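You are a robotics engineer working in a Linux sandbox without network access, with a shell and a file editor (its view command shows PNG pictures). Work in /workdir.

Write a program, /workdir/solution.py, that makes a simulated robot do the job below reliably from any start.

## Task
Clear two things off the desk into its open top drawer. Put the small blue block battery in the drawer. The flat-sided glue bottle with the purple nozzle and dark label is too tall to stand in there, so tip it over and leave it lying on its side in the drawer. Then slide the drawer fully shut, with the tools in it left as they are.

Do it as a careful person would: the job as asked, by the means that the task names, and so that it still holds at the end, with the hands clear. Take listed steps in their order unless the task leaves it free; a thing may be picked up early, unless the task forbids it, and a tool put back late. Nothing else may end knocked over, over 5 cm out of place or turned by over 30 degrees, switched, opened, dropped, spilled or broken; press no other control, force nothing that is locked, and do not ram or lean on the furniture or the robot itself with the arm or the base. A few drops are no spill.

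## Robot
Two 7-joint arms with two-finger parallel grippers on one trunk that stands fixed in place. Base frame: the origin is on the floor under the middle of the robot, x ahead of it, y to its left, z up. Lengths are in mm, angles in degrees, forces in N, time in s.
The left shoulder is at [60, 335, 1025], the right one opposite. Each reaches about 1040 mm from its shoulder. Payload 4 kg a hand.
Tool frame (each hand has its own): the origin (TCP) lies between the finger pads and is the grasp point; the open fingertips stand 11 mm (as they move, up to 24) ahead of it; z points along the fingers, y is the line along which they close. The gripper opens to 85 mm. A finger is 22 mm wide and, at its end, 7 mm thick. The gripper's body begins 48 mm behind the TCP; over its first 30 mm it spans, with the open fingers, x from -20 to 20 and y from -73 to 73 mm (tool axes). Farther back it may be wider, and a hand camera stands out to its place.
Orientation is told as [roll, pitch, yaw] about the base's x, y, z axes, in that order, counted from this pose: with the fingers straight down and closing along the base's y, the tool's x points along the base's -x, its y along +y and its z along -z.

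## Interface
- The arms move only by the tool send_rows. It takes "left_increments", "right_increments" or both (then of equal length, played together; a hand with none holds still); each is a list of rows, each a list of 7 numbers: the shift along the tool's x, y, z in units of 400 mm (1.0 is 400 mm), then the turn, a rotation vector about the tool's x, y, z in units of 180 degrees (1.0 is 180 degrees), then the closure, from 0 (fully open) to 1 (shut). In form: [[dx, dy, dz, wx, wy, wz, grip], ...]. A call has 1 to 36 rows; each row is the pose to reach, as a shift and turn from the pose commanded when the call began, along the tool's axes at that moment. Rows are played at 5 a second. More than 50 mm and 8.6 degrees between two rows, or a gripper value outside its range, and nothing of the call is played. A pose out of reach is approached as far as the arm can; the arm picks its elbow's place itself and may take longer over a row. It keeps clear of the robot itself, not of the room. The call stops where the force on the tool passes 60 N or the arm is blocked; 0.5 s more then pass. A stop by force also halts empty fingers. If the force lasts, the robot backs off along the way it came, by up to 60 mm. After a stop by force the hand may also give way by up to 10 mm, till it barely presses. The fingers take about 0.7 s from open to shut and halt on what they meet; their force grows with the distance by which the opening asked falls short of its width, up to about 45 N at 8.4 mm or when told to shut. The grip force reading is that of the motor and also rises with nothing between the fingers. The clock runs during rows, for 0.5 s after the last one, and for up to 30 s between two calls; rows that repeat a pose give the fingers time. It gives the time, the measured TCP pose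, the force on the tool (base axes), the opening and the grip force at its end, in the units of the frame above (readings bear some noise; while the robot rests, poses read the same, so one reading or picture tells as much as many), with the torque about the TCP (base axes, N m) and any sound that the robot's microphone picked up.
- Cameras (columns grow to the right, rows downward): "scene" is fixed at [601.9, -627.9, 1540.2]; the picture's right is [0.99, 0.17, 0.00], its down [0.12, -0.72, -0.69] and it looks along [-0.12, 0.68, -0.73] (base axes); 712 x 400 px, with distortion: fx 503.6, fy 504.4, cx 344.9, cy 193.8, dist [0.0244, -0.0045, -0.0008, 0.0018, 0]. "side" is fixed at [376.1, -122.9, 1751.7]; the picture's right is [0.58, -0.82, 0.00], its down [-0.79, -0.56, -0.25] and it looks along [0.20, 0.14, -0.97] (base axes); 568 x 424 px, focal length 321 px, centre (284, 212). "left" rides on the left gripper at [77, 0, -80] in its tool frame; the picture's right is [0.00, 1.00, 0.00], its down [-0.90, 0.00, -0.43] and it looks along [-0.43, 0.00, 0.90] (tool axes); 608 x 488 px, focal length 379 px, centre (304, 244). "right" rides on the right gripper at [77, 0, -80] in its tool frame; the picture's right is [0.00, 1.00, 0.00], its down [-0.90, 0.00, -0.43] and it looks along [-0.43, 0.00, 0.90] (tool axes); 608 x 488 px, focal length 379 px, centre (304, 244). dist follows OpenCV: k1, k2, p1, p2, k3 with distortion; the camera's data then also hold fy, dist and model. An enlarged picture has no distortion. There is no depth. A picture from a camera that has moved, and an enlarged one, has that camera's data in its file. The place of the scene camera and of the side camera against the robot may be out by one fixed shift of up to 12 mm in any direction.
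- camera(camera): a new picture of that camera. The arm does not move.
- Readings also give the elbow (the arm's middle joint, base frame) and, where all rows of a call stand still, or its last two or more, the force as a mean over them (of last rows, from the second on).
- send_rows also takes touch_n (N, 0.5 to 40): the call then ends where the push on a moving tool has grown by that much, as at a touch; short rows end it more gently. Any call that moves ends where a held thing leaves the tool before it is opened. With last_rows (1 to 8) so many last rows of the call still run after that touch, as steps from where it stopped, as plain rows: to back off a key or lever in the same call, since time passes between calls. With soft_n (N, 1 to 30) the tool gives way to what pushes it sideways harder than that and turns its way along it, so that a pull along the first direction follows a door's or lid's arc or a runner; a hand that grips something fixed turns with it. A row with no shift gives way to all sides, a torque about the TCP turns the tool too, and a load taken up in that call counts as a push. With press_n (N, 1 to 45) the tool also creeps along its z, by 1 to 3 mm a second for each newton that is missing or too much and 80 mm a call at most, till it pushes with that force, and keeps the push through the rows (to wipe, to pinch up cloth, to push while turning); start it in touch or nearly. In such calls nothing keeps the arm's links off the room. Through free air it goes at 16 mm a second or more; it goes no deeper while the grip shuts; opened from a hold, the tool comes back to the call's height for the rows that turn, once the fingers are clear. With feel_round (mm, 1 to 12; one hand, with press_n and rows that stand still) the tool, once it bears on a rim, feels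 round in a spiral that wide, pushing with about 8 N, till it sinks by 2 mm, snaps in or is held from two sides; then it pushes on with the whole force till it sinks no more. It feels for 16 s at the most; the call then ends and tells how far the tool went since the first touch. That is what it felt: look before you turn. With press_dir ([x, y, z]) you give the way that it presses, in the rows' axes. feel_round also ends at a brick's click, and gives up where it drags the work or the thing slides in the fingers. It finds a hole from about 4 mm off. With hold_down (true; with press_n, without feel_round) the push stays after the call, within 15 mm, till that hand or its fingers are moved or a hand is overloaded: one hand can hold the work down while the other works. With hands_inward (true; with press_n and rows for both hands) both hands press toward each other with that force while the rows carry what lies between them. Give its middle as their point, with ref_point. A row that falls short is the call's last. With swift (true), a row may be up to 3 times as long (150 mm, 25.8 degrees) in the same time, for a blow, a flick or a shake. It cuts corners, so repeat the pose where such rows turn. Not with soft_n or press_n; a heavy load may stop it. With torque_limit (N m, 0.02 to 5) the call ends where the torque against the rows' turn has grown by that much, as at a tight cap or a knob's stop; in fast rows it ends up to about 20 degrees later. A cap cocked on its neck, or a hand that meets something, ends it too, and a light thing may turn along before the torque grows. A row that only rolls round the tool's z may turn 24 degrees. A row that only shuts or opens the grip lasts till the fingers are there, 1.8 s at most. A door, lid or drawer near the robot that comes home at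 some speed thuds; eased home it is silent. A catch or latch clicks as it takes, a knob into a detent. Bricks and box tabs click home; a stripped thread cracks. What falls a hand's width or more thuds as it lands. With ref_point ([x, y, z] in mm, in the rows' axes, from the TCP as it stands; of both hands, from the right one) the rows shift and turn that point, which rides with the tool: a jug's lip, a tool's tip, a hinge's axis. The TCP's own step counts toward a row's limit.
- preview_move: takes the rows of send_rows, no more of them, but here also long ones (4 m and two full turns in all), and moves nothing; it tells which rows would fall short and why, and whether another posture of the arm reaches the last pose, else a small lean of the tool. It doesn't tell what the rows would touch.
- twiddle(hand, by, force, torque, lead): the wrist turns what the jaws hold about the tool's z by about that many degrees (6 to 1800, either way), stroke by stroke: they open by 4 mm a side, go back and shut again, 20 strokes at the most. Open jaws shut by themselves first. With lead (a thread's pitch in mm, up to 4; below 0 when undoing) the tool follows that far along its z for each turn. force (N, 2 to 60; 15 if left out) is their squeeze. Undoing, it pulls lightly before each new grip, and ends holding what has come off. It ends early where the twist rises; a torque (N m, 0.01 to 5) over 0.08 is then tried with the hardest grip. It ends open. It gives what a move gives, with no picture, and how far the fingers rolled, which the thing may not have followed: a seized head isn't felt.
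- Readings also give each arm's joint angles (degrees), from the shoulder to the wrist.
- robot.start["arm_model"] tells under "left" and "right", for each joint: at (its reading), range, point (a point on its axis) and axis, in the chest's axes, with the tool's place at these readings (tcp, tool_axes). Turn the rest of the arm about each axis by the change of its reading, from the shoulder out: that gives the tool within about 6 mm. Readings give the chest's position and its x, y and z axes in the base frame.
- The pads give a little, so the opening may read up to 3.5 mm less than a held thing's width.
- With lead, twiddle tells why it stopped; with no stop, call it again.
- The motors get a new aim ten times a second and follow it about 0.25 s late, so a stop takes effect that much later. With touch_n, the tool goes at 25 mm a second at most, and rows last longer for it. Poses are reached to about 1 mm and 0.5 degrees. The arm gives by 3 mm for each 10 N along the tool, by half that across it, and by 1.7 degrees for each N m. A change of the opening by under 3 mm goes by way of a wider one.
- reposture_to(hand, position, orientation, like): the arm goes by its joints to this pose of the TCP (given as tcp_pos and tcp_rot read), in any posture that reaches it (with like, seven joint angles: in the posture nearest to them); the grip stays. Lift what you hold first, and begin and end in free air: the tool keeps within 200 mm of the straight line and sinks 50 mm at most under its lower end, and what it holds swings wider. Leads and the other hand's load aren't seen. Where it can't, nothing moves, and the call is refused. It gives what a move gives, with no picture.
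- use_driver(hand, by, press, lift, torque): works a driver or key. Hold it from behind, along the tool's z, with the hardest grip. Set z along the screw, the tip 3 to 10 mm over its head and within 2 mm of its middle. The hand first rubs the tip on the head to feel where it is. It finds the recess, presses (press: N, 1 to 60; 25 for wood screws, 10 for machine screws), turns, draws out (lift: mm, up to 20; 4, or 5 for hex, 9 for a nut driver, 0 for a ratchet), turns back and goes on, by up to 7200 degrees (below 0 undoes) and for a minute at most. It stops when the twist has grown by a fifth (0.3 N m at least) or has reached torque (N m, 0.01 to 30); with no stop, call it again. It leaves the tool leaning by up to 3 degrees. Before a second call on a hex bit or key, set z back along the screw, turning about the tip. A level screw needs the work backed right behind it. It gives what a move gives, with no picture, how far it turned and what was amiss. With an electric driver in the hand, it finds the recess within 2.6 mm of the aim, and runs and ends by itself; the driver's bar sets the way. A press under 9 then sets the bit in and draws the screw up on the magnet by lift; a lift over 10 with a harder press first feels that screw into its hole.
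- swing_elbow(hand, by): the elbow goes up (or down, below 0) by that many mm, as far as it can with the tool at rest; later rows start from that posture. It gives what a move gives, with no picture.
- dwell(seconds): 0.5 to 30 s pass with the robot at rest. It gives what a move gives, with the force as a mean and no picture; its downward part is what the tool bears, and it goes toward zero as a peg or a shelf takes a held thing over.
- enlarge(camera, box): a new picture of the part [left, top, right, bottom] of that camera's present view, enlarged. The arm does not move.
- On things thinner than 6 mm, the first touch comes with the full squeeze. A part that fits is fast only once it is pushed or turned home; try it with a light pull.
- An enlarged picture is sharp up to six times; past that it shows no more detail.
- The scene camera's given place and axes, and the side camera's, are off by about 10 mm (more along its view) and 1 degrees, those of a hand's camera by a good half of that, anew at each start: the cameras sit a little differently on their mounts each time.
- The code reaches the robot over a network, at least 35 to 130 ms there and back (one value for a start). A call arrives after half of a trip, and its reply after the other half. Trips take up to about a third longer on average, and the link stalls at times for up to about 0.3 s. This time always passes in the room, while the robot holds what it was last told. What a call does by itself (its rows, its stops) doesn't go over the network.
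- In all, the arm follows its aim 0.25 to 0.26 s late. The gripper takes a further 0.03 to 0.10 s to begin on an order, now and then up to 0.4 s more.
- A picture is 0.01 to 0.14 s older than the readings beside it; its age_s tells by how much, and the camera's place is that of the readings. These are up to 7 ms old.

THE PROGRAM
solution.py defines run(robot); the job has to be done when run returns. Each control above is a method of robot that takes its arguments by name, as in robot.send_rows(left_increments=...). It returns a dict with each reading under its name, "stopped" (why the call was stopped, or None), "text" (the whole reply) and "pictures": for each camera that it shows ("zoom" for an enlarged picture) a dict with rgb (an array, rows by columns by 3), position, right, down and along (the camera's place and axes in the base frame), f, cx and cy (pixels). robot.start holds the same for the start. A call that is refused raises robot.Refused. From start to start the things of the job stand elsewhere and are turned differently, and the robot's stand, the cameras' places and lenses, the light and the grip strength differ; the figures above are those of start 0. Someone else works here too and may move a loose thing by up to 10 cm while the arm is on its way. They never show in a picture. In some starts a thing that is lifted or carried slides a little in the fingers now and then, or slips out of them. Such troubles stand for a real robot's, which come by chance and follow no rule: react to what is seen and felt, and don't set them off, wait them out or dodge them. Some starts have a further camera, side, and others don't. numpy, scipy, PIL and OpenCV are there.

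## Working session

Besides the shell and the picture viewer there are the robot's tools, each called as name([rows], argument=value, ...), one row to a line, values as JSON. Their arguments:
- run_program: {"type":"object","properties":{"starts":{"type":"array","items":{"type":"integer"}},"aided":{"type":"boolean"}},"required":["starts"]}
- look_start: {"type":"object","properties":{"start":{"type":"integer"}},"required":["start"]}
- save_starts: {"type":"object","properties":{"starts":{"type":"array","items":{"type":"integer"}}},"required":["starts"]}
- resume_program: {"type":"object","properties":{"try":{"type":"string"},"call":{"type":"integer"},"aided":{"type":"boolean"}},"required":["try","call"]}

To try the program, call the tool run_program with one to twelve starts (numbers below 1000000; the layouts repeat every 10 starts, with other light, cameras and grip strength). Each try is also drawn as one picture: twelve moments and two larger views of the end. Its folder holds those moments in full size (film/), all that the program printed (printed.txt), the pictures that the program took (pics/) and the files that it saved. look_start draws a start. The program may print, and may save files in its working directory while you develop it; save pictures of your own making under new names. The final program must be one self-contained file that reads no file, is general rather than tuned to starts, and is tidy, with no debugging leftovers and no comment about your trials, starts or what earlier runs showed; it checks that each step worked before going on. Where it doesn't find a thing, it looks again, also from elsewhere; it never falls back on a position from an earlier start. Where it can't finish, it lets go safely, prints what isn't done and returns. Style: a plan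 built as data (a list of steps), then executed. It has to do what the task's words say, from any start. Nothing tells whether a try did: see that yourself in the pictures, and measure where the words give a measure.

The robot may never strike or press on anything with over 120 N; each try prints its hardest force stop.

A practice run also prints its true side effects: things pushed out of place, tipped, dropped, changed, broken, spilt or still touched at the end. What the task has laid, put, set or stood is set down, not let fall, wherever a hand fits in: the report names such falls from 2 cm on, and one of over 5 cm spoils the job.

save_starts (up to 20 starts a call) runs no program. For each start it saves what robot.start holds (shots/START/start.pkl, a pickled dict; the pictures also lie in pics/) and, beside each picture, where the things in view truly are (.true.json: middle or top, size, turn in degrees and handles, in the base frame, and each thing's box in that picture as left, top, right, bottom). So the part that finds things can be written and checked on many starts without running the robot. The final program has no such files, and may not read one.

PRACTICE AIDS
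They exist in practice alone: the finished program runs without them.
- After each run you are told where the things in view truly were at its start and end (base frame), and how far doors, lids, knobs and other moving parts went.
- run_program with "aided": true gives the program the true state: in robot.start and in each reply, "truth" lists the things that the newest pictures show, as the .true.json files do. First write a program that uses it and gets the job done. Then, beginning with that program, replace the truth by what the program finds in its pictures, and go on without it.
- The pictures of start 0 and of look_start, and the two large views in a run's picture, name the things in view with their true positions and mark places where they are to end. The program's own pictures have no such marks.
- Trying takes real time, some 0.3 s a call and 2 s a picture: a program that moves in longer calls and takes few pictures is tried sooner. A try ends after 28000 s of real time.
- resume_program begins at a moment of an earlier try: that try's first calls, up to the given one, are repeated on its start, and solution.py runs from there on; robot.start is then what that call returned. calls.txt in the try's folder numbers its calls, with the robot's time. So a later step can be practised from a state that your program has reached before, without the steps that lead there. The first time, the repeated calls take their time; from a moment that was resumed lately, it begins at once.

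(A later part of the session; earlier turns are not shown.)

View /workdir/viz/m0.png

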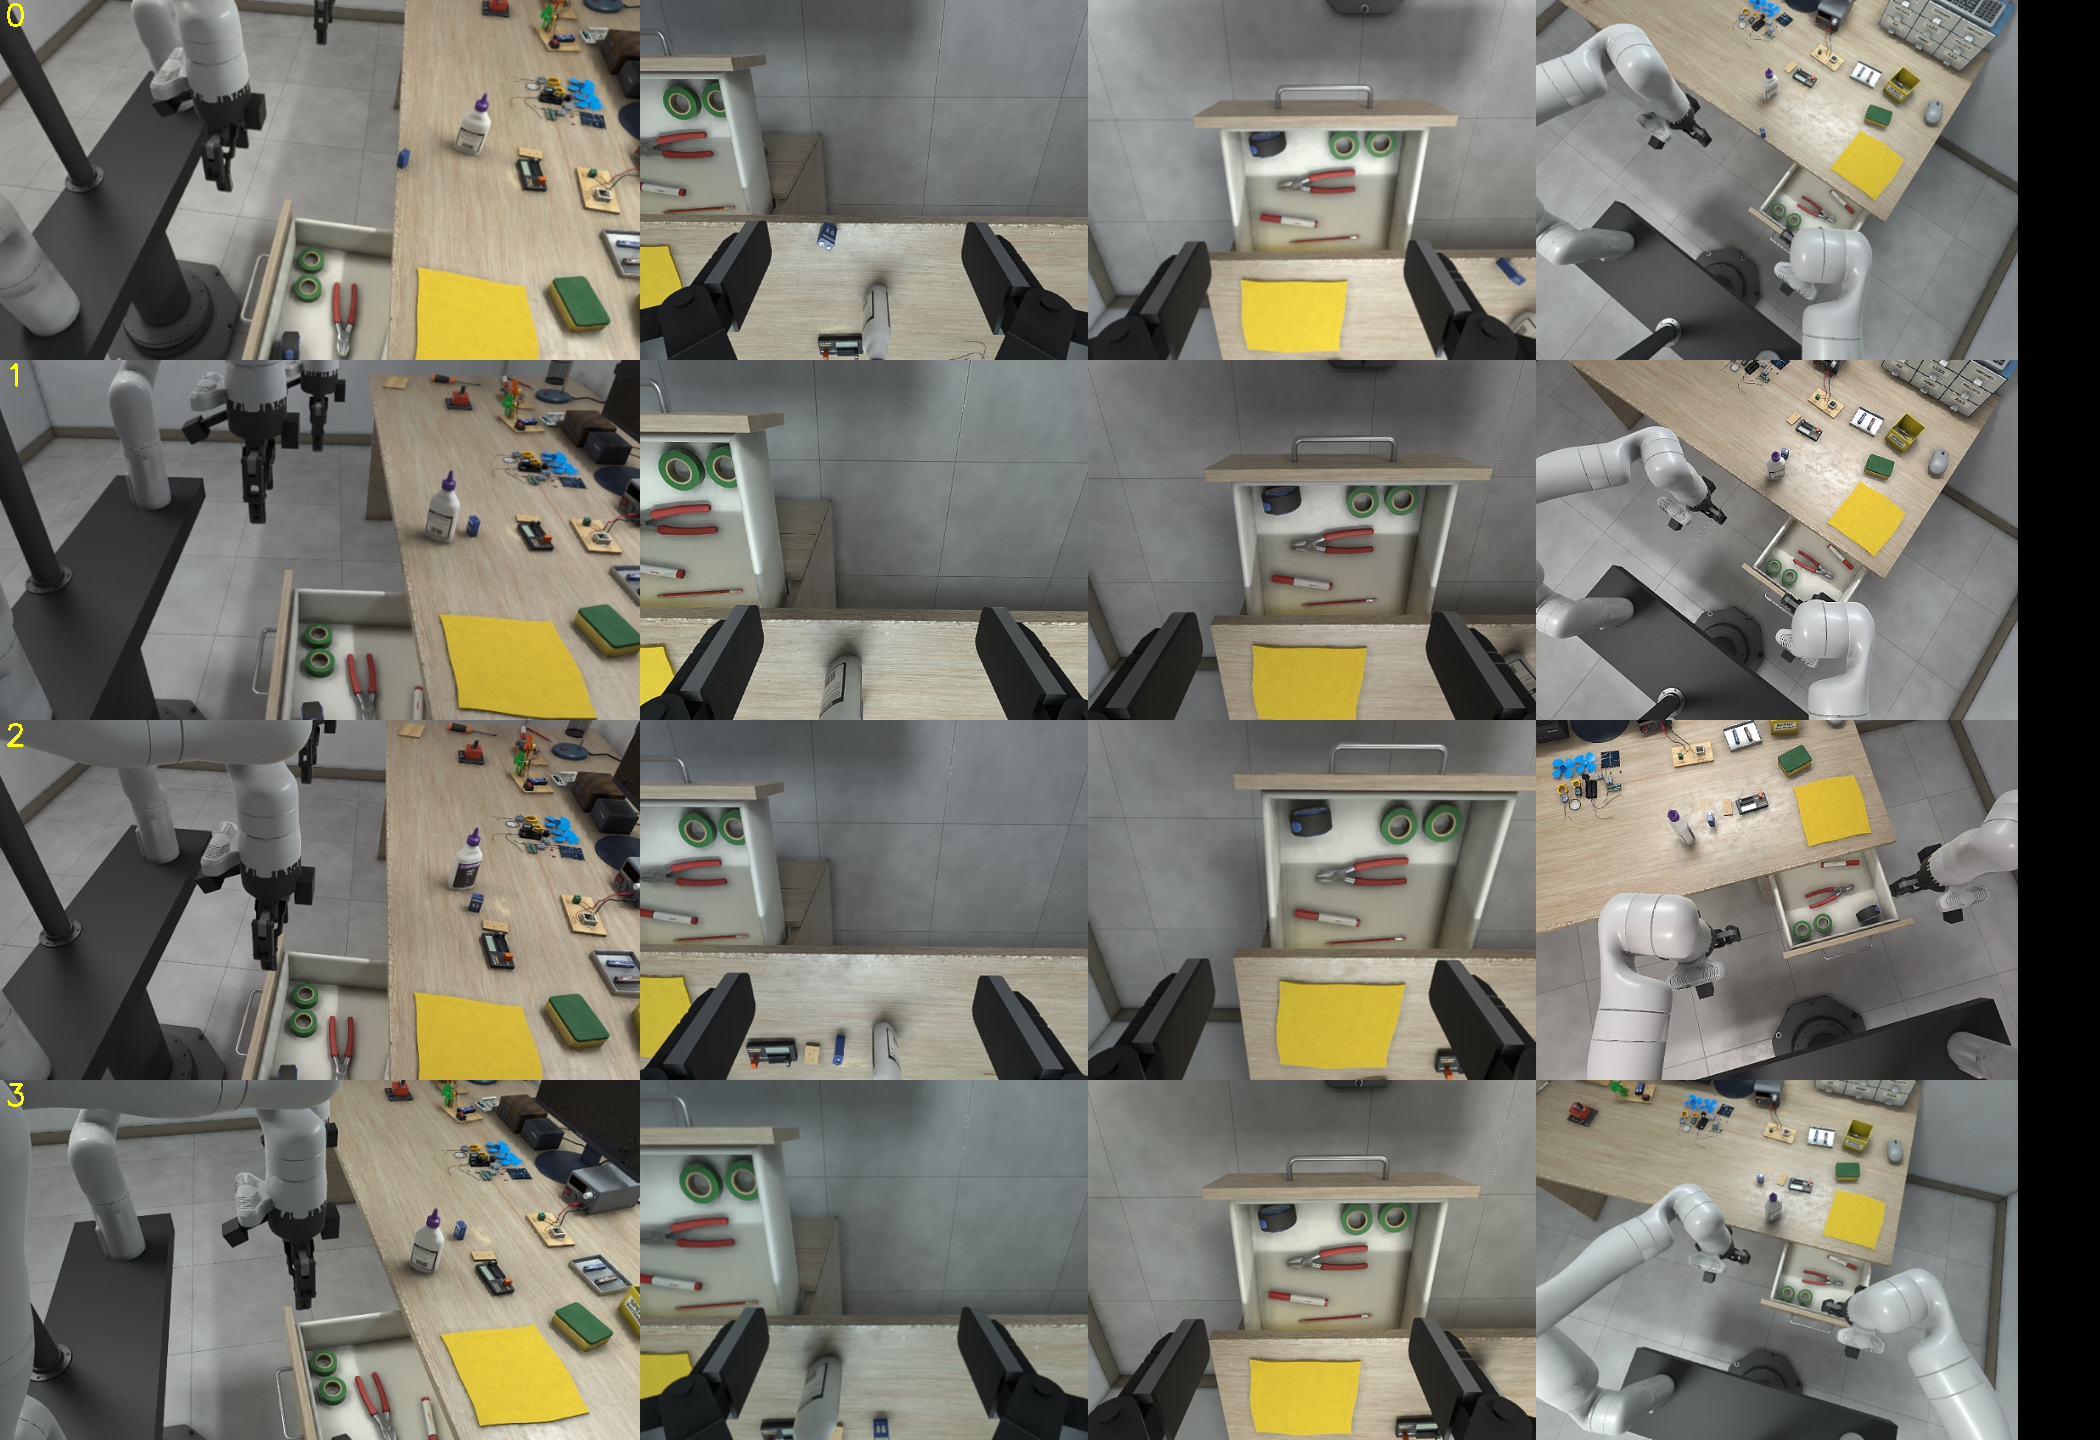

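View /workdir/viz/m1.png

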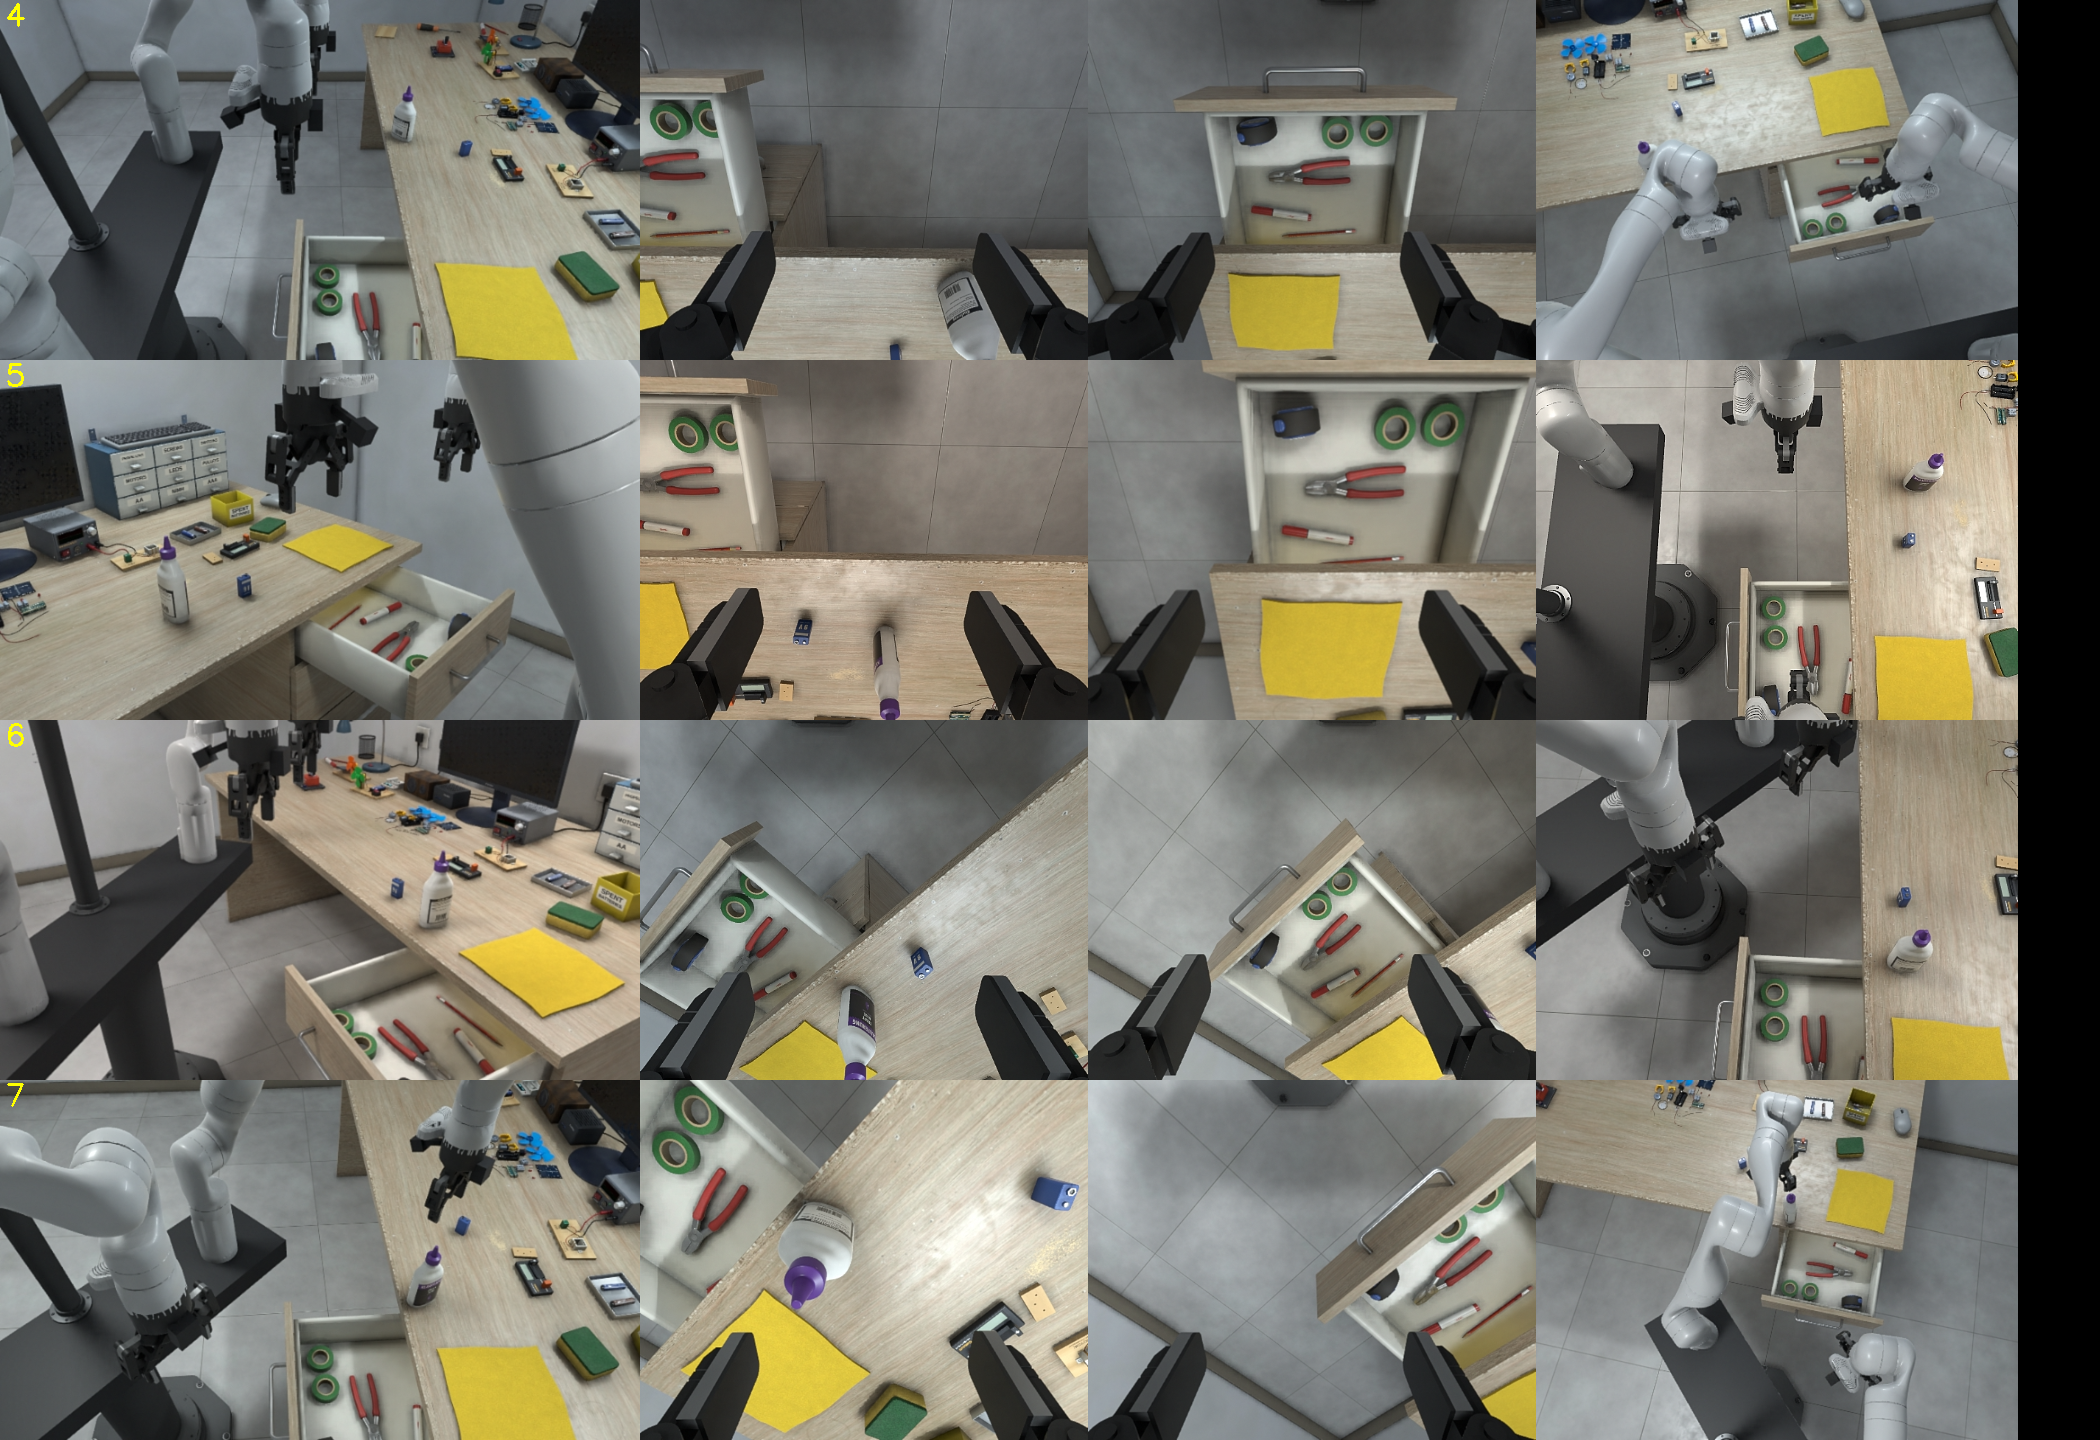

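View /workdir/viz/m2.png

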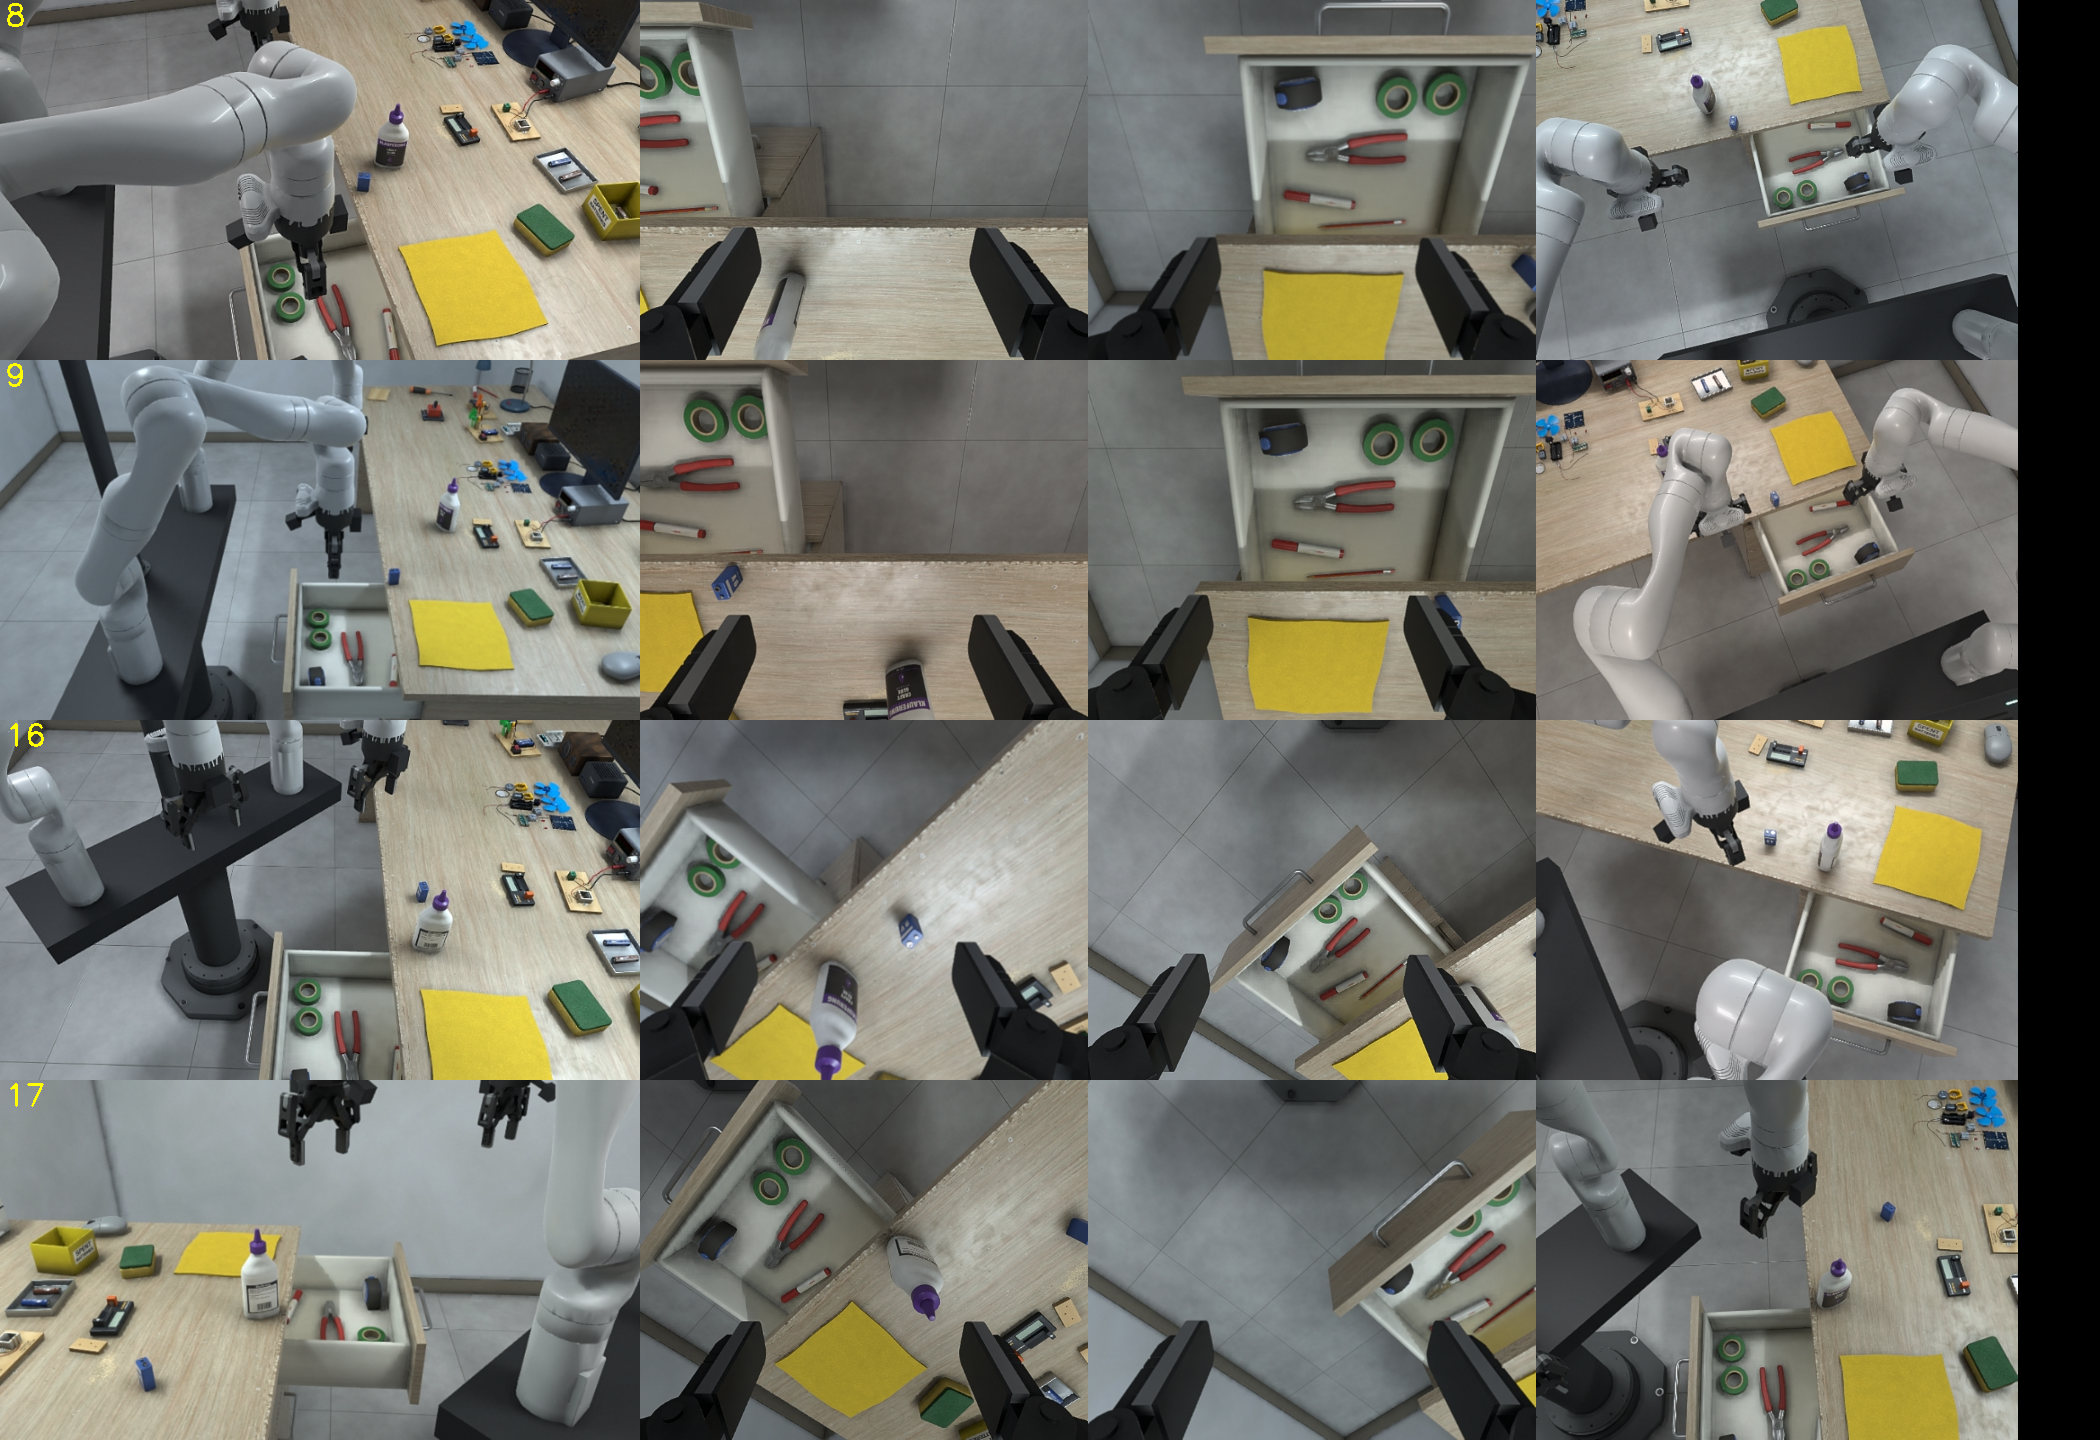

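```bash
cd /workdir; cat > base.py <<'E'
import pickle, time, os
import numpy as np
from scipy.spatial.transform import Rotation as Rot
R0=np.diag([-1.,1,-1])
def rpy2R(r): return Rot.from_euler('xyz',r,degrees=True).as_matrix()@R0
def R2rpy(R): return Rot.from_matrix(R@R0.T).as_euler('xyz',degrees=True)
def unit(v): v=np.asarray(v,float); return v/np.linalg.norm(v)
def frame(z,xhint):
    z=unit(z); x=unit(np.asarray(xhint,float)-z*np.dot(xhint,z)); return np.c_[x,np.cross(z,x),z]
CAM=np.array([77,0,-80.]); CA=np.array([-0.4315,0,0.9021]); CD=np.array([-0.9021,0,-0.4315])
RC=np.c_[[0,1,0],CD,CA]
def look(eye,target,down):
    a=unit(np.subtract(target,eye)); d=unit(np.asarray(down,float)-a*np.dot(down,a)); Rw=np.c_[np.cross(d,a),d,a]
    R=Rw@RC.T; return np.asarray(eye,float)-R@CAM,R
class Bot:
    def __init__(s,robot):
        s.r=robot; s.last=robot.start; s.cmd={h:s.pose(h) for h in('left','right')}; s.g={'left':0,'right':0}; s.log=[]
    def pose(s,h): return np.array(s.last[h+'_tcp_pos'],float),rpy2R(s.last[h+'_tcp_rot'])
    def rows(s,h,p,R,step=40,deg=7,g=None):
        p0,Ra=s.cmd[h]; d=Ra.T@(p-p0); w=Rot.from_matrix(Ra.T@R).as_rotvec()
        n=int(max(1,np.ceil(np.linalg.norm(d)/step),np.ceil(np.degrees(np.linalg.norm(w))/deg)))
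        return [[*(d*k/n/400),*(w*k/n/np.pi),s.g[h] if g is None else g] for k in range(1,n+1)]
    def go(s,h,p,R,g=None,step=40,deg=7,**kw):
        p=np.asarray(p,float)
        if g is not None: s.g[h]=g
        rows=s.rows(h,p,R,step,deg); rows=[[float(x) for x in r] for r in rows]
        t=time.time(); s.last=s.r.send_rows(**{h+'_increments':rows},**kw); 
        s.cmd[h]=(p,R)
        pp,RR=s.pose(h); e=np.linalg.norm(pp-p)
        print(h,'go',np.round(p),'err %.1f %.2f'%(e,np.degrees(Rot.from_matrix(RR.T@R).magnitude())),s.last['stopped'],list(s.last.get('pictures',{})),'%.1fs'%(time.time()-t))
        if s.last['stopped'] or e>4: s.cmd[h]=(pp,RR); print(s.last['text'])
        return s.last
    def snap(s,cam,name,box=None):
        r=s.r.camera(camera=cam) if box is None else s.r.enlarge(camera=cam,box=box)
        p=r['pictures']['zoom' if box else cam]; p={k:p[k] for k in p}
        p['state']={k:v for k,v in s.last.items() if k not in('pictures',)}
        pickle.dump(p,open(name+'.pkl','wb')); return r
E
cat base.py > solution.py; cat >> solution.py <<'E'
def run(robot):
    b=Bot(robot); print(os.getcwd(), dir(robot))
    r=b.go('left',*look([620,250,1100],[830,250,790],[1,0,0])); print(r['text']); print({k:type(v) for k,v in r.items()})
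    r=b.snap('left','a0'); print(r['text'], list(r))
    r=b.snap('left','a1',[200,150,400,330]); print(r['text'], list(r),{k:(v if k!='rgb' else v.shape) for k,v in r['pictures']['zoom'].items()})
    p,R=b.cmd['left']
    r=robot.preview_move(left_increments=[[0,0,0.1,0,0,0,0],[-1,0,0.1,0,0,0,0],[-2,0,0.1,0,0,0,0]]); print(r)
    r=robot.preview_move(left_increments=[[0,0,0.1,0,0,0,0]]); print(r)
    b.go('right',*look([480,-170,1000],[620,-170,600],[1,0,0])); b.snap('right','d0')
    b.go('right',*look([330,-170,850],[650,-170,650],[1,0,0])); b.snap('right','d1')
    b.go('right',*look([400,-450,900],[600,-100,650],[1,1,0])); b.snap('right','d2')
    b.go('right',*look([560,-170,950],[560,-170,600],[1,0,0])); b.snap('right','d3')
    b.go('right',*look([400,-300,1100],[560,-170,600],[1,0,0]))
    b.go('left',*look([450,200,900],[600,-120,650],[1,-1,0])); b.snap('left','d4')
    b.go('left',*look([600,300,1000],[861,250,830],[0,0,-1]) if False else look([640,330,1000],[861,250,830],[1,0,0])); b.snap('left','b0')
    r=robot.dwell(seconds=1); print(r['text'])
E
```

```text
(no output)
```

run_program(starts=[0], aided=true)

```text
start 0: the program ran to its end; ended at 21 s after 19 calls; force stops 0; side effects: none; picture: runs/002_start0/film.png
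truly, at the start (base frame, mm): block battery middle [701.0, 167.0, 774.0], turned -126.0 degrees; top desk drawer floor top [640.0, -170.0, 594.0], turned -90.0 degrees; glue bottle middle [861.0, 250.0, 837.0], turned 162.0 degrees; top desk drawer middle [643.0, -170.0, 621.0], slid to 300.0 (shut 0.0, open 380.0)
truly, at the end (base frame, mm): block battery middle [701.0, 167.0, 774.0], turned -126.0 degrees; top desk drawer floor top [640.0, -170.0, 594.0], turned -90.0 degrees; glue bottle middle [861.0, 250.0, 837.0], turned 162.0 degrees; top desk drawer middle [643.0, -170.0, 621.0], slid to 300.0 (shut 0.0, open 380.0); drilled plywood offcut middle [1015.0, 256.0, 754.0], turned -8.0 degrees; battery tester middle [1005.0, 177.0, 764.0], turned -87.0 degrees; tester slider middle [1017.0, 146.0, 773.0], slid to -0.0 (shut 0.0, open 14.0); tape measure middle [505.0, -280.0, 627.0], turned -82.0 degrees; red holder lead middle [1026.0, 486.0, 751.0]; black holder lead middle [1055.0, 464.0, 751.0]; triple-a battery middle [1088.0, 425.0, 755.0], turned -91.0 degrees; triple-a battery middle [1099.0, 424.0, 755.0], turned -90.0 degrees; insulating tape middle [515.0, -125.0, 603.0], turned -50.0 degrees; pliers middle [597.0, -182.0, 602.0], turned -86.0 degrees; wire connector middle [1121.0, 434.0, 756.0], turned -93.0 degrees
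truly, parts that move: top desk drawer slides from 0 (shut) to 380 (open) mm: 300 at the start, 300 to 300 on the way, 300 at the end; tester slider slides from 0 (shut) to 14 (open) mm: -0 at the start, -0 to -0 on the way, -0 at the end
 {'name': 'tester slider', 'centre': [1017.0, 146.0, 773.0], 'handles': [[1017.0, 141.0, 775.0]], 'moves': 'slides', 'axis': [-0.05, 1.0, 0.0], 'now': -0.0, 'shut_open': [0.0, 14.0]}], 'pictures': {}}
{'stopped': None, 'text': 'every row is in reach', 'every row is in reach': '', 'truth': [{'name': 'block battery', 'centre': [701.0, 167.0, 774.0], 'size': [26.0, 18.0, 48.0], 'yaw': -126.0, 'tilt': 0, 'foot_top_z': [750.0, 798.0]}, {'name': 'top desk drawer floor', 'top': [640.0, -170.0, 594.0], 'size': [320.0, 340.0], 'yaw': -90.0}, {'name': 'glue bottle', 'centre': [861.0, 250.0, 837.0], 'size': [66.0, 42.0, 175.0], 'yaw': 162.0, 'tilt': 0, 'foot_top_z': [750.0, 925.0]}, {'name': 'top desk drawer', 'centre': [643.0, -170.0, 621.0], 'handles': [[395.0, -170.0, 660.0]], 'moves': 'slides', 'axis': [-1.0, 0.0, 0.0], 'now': 300.0, 'shut_open': [0.0, 380.0]}, {'name': 'battery tester', 'centre': [1005.0, 177.0, 764.0], 'size': [96.0, 48.0, 28.0], 'yaw': -87.0, 'tilt': 0, 'foot_top_z': [750.0, 778.0]}, {'name': 'drilled plywood offcut', 'centre': [1015.0, 256.0, 754.0], 'size': [54.0, 28.0, 8.0], 'yaw': -8.0, 'tilt': 0, 'foot_top_z': [750.0, 758.0]}, {'name': 'tester slider', 'centre': [1017.0, 146.0, 773.0], 'handles': [[1017.0, 141.0, 775.0]], 'moves': 'slides', 'axis': [-0.05, 1.0, 0.0], 'now': -0.0, 'shut_open': [0.0, 14.0]}], 'pictures': {}}
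right go [ 548. -170.  912.] err 2.6 0.16 None [] 1.7s
right go [ 438. -170.  824.] err 1.5 0.34 None [] 2.4s
right go [ 466. -366.  871.] err 3.0 0.36 None [] 3.0s
right go [ 595. -170.  845.] err 1.3 0.18 None [] 2.8s
right go [ 465. -277. 1013.] err 2.2 0.28 None [] 2.3s
left go [511. 114. 863.] err 3.7 0.27 None [] 3.0s
left go [743. 312. 962.] err 1.7 0.45 None [] 2.2s
t: 20.6
left_tcp_pos: [744.3, 312.6, 962.9]
left_tcp_rot: [-27.2, -21.5, 10.5]
left_wrist_force: [0.0, -0.3, -0.1]
left_mean force: [0.13, -0.25, -0.14]
left_torque: [0.02, -0.03, 0.01]
left_finger_gap: 85.0
left_finger_force: 0.0
left_joint angles: [-39.3, 61.0, -73.3, 69.6, 44.0, 54.3, 154.5]
left_elbow: [336.2, 566.9, 1233.3]
right_tcp_pos: [466.5, -275.5, 1011.3]
right_tcp_rot: [14.6, 8.0, 2.0]
right_wrist_force: [-0.7, 0.5, 0.5]
right_mean force: [-0.04, -0.13, 0.07]
right_torque: [0.02, -0.01, 0.0]
right_finger_gap: 84.9
right_finger_force: 0.0
right_joint angles: [13.1, 22.3, 23.0, 88.9, 158.5, -82.1, 15.4]
right_elbow: [216.3, -297.5, 1413.2]
chest position: [-0.3, -0.1, 1024.8]
chest axes: [[1.0, 0.0, 0.0], [0.0, 1.0, 0.0], [0.0, 0.0, 1.0]]
```

```bash
cd /workdir; ls -R runs/002_start0; cut -c1-420 runs/002_start0/printed.txt | grep -v '^right_\|^left_' | head -40; cat runs/002_start0/calls.txt | cut -c1-200
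```

```text
runs/002_start0:
a0.pkl
a1.pkl
b0.pkl
calls.txt
d0.pkl
d1.pkl
d2.pkl
d3.pkl
d4.pkl
film
film.png
pics
printed.txt
solution.py

runs/002_start0/film:
00_0s.png
01_0s.png
02_7s.png
03_7s.png
04_7s.png
05_12s.png
06_12s.png
07_19s.png
08_19s.png
09_19s.png
10_21s.png
11_21s.png

runs/002_start0/pics:
000_left.json
000_left.png
000_right.json
000_right.png
000_scene.json
000_scene.png
000_side.json
000_side.png
002_left.json
002_left.png
003_zoom.json
003_zoom.png
007_right.json
007_right.png
010_right.json
010_right.png
012_right.json
012_right.png
015_right.json
015_right.png
018_left.json
018_left.png
021_left.json
021_left.png
/workdir/runs/002_start0 ['Refused', '__class__', '__delattr__', '__dict__', '__dir__', '__doc__', '__eq__', '__firstlineno__', '__format__', '__ge__', '__getattr__', '__getattribute__', '__getstate__', '__gt__', '__hash__', '__init__', '__init_subclass__', '__le__', '__lt__', '__module__', '__ne__', '__new__', '__reduce__', '__reduce_ex__', '__repr__', '__setattr__', '__sizeof__', '__static_attributes__', '__str__',
left go [ 708.  250. 1032.] err 2.4 0.32 None [] 2.3s
t: 1.8
left joints allow a turn about the tool's z of: [10.0, -360.0]
chest position: [-0.4, -0.1, 1024.8]
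chest axes: [[1.0, 0.0, 0.0], [0.0, 1.0, 0.0], [0.0, 0.0, 1.0]]
{'stopped': <class 'NoneType'>, 'text': <class 'str'>, 't': <class 'float'>, 'left_tcp_pos': <class 'list'>, 'left_tcp_rot': <class 'list'>, 'left_wrist_force': <class 'list'>, 'left_torque': <class 'list'>, 'left_finger_gap': <class 'float'>, 'left_finger_force': <class 'float'>, 'left_joint angles': <class 'list'>, 'left_elbow': <class 'list'>, 'right_tcp_pos': <class 'list'>, 'right_tcp_rot': <class 'list'>, 'righ
taken ['stopped', 'text', 'taken', 'truth', 'pictures']
2.71 times; it has an f, cx and cy of its own ['stopped', 'text', '2.71 times; it has an f, cx and cy of its own', 'truth', 'pictures'] {'position': array([ 620.4,  252.1, 1098. ]), 'right': array([0.0016, 1.    , 0.0022]), 'down': array([ 0.8297, -0.0024,  0.5582]), 'along': array([ 0.5582,  0.0009, -0.8297]), 'f': 1027.8, 'cx': 314.8, 'cy': 254.8, 'age_s': 0.073, 'rgb': (488, 608, 3)}
{'stopped': None, 'text': 'left hand would fall short: row 2, 3 (row 2: joint 4, 7 at its end (1 is at the shoulder); short by 333.0 mm and 0.0 degrees; no clear posture reaches the last pose from here)', 'left hand would fall short': 'row 2, 3 (row 2: joint 4, 7 at its end (1 is at the shoulder); short by 333.0 mm and 0.0 degrees; no clear posture reaches the last pose from here)', 'truth': [{'name': 'block battery'
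{'stopped': None, 'text': 'every row is in reach', 'every row is in reach': '', 'truth': [{'name': 'block battery', 'centre': [701.0, 167.0, 774.0], 'size': [26.0, 18.0, 48.0], 'yaw': -126.0, 'tilt': 0, 'foot_top_z': [750.0, 798.0]}, {'name': 'top desk drawer floor', 'top': [640.0, -170.0, 594.0], 'size': [320.0, 340.0], 'yaw': -90.0}, {'name': 'glue bottle', 'centre': [861.0, 250.0, 837.0], 'size': [66.0, 42.0, 175.
right go [ 548. -170.  912.] err 2.6 0.16 None [] 1.7s
right go [ 438. -170.  824.] err 1.5 0.34 None [] 2.4s
right go [ 466. -366.  871.] err 3.0 0.36 None [] 3.0s
right go [ 595. -170.  845.] err 1.3 0.18 None [] 2.8s
right go [ 465. -277. 1013.] err 2.2 0.28 None [] 2.3s
left go [511. 114. 863.] err 3.7 0.27 None [] 3.0s
left go [743. 312. 962.] err 1.7 0.45 None [] 2.2s
t: 20.6
chest position: [-0.3, -0.1, 1024.8]
chest axes: [[1.0, 0.0, 0.0], [0.0, 1.0, 0.0], [0.0, 0.0, 1.0]]
1 1.8 s send_rows
2 1.9 s camera
3 1.9 s enlarge
4 2.0 s preview_move
5 2.1 s preview_move
6 3.8 s send_rows
7 3.9 s camera
8 6.9 s send_rows
9 6.9 s camera
10 9.4 s send_rows
11 9.5 s camera
12 12.3 s send_rows
13 12.3 s camera
14 14.3 s send_rows
15 16.6 s send_rows
16 16.7 s camera
17 19.0 s send_rows
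18 19.1 s camera
19 20.6 s dwell
```

```bash
cd /workdir; cat > sheet.py <<'E'
import sys,cv2,numpy as np
def sheet(ims,out,cols=3,h=None):
    ims=[cv2.imread(i) if isinstance(i,str) else i for i in ims]
    if h: ims=[cv2.resize(i,(int(i.shape[1]*h/i.shape[0]),h),interpolation=cv2.INTER_AREA if h<i.shape[0] else cv2.INTER_CUBIC) for i in ims]
    H=max(i.shape[0] for i in ims); W=max(i.shape[1] for i in ims)
    ims=[np.pad(i,((0,H-i.shape[0]),(0,W-i.shape[1]),(0,0))) for i in ims]
    while len(ims)%cols: ims.append(np.zeros_like(ims[0]))
    cv2.imwrite(out,np.vstack([np.hstack(ims[i:i+cols]) for i in range(0,len(ims),cols)]))
if __name__=='__main__': sheet(sys.argv[4:],sys.argv[1],int(sys.argv[2]),int(sys.argv[3]))
E
cd runs/002_start0/pics; python3 /workdir/sheet.py /workdir/viz/a.png 3 0 002_left.png 003_zoom.png 021_left.png 007_right.png 010_right.png 012_right.png 015_right.png 018_left.png
```

```text
(no output)
```

View /workdir/viz/a.png

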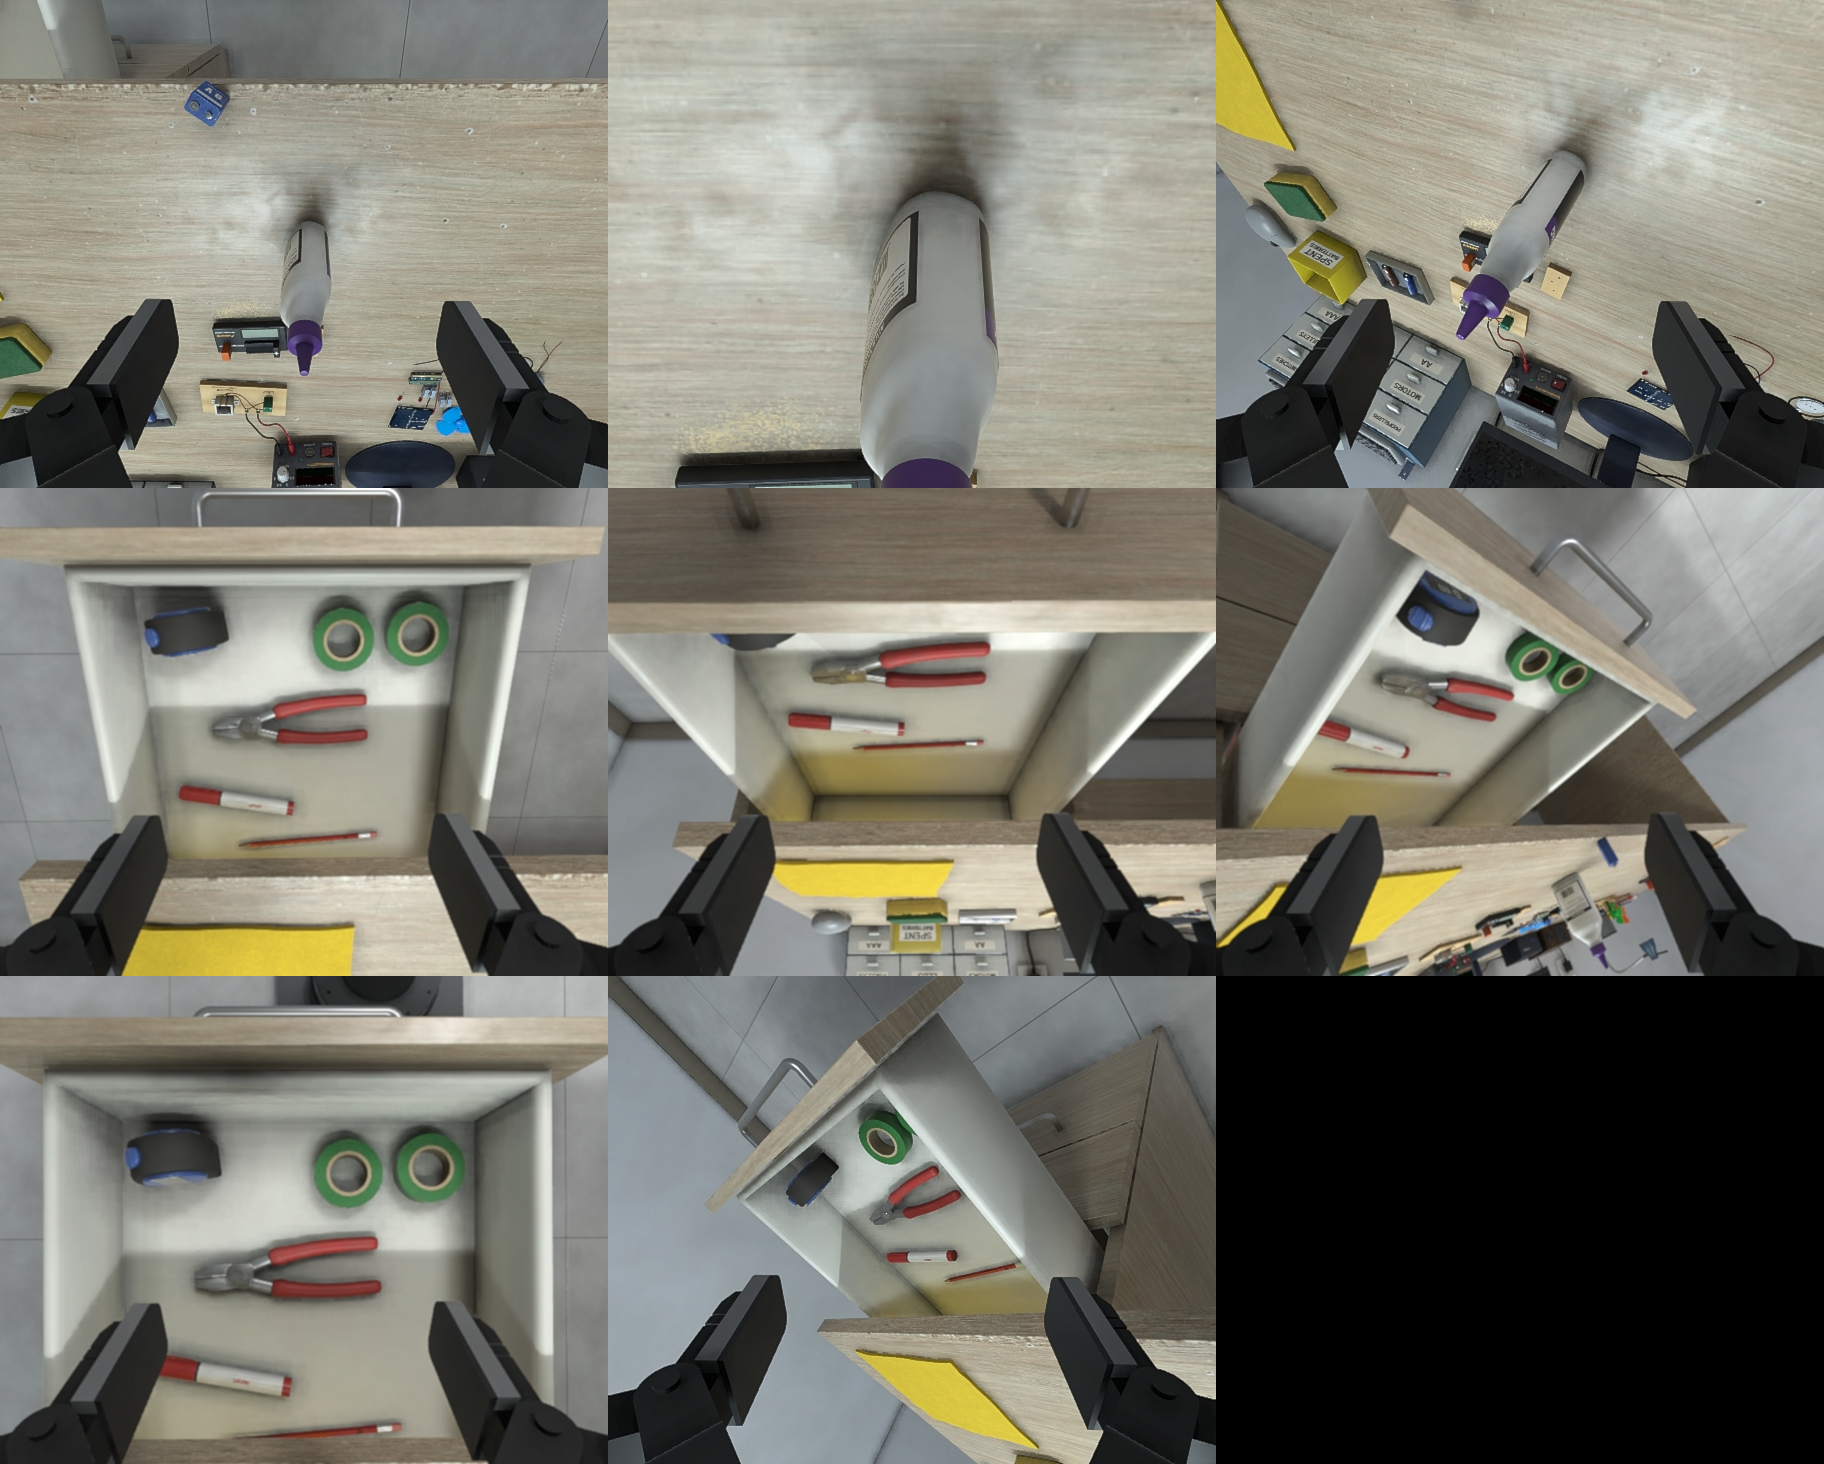

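```bash
cd /workdir; cat base.py > solution.py; cat >> solution.py <<'E'
def run(robot):
    b=Bot(robot)
    def snap(h,n,box=None):
        b.last=robot.dwell(seconds=0.6); b.snap(h,n,box)
    # the right hand, seen by the left camera
    b.go('left',*look([480,250,1100],[480,-100,1100],[0,0,1]))
    b.go('right',np.array([480,-150,1000.]),R0); snap('left','g0')
    b.go('right',np.array([480,-150,1000.]),rpy2R([0,0,90])); snap('left','g1')
    b.go('right',np.array([480,-150,1000.]),rpy2R([0,0,90]),g=0.25); snap('left','g2'); print(b.last['right_finger_gap'])
    b.go('right',np.array([480,-150,1000.]),rpy2R([0,0,90]),g=0.5); snap('left','g3'); print(b.last['right_finger_gap'])
    b.go('right',np.array([480,-150,1000.]),rpy2R([0,0,90]),g=0.75); snap('left','g4'); print(b.last['right_finger_gap'])
    b.go('right',np.array([480,-150,1000.]),rpy2R([0,0,90]),g=1); snap('left','g5'); print(b.last['right_finger_gap']); snap('right','g6')
    b.go('right',np.array([480,-150,1000.]),rpy2R([0,0,0]),g=0)
    b.go('right',np.array([480,-150,1000.]),rpy2R([0,0,-90]),g=0); snap('left','g7')
    b.go('right',np.array([400,-400,1050.]),R0)
    b.go('left',*look([620,250,1100],[830,250,790],[1,0,0])); snap('left','c0')
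    b.go('left',*look([620,120,1050],[830,250,790],[1,0.7,0])); snap('left','c1')
    b.go('left',*look([700,0,930],[861,250,837],[0,0,1])); snap('left','c2')
    b.go('left',*look([560,330,900],[861,250,837],[0,0,1])); snap('left','c3'); snap('left','c3z',[170,110,438,378])
    b.go('left',*look([700,500,950],[861,250,837],[0,0,1])); snap('left','c4'); snap('left','c4z',[170,110,438,378])
    b.go('left',*look([600,300,1200],[861,250,837],[0,0,1]))
    b.go('left',*look([800,270,1200],[861,250,837],[1,0,0])); snap('left','c5'); snap('left','c5z',[220,160,388,328])
    b.go('left',*look([480,150,1100],[620,-170,650],[1,-0.3,0])); snap('left','e0')
    b.go('left',*look([560,-120,1100],[600,-170,650],[1,0,0])); snap('left','e1')
    b.go('left',*look([380,-120,1000],[600,-170,650],[1,0,0])); snap('left','e2')
    b.go('left',*look([400,200,950],[600,-100,650],[0,0,1])); snap('left','e3')
    b.go('left',*look([480,300,760],[600,-100,680],[0,0,1])); snap('left','e4')
E
```

```text
(no output)
```

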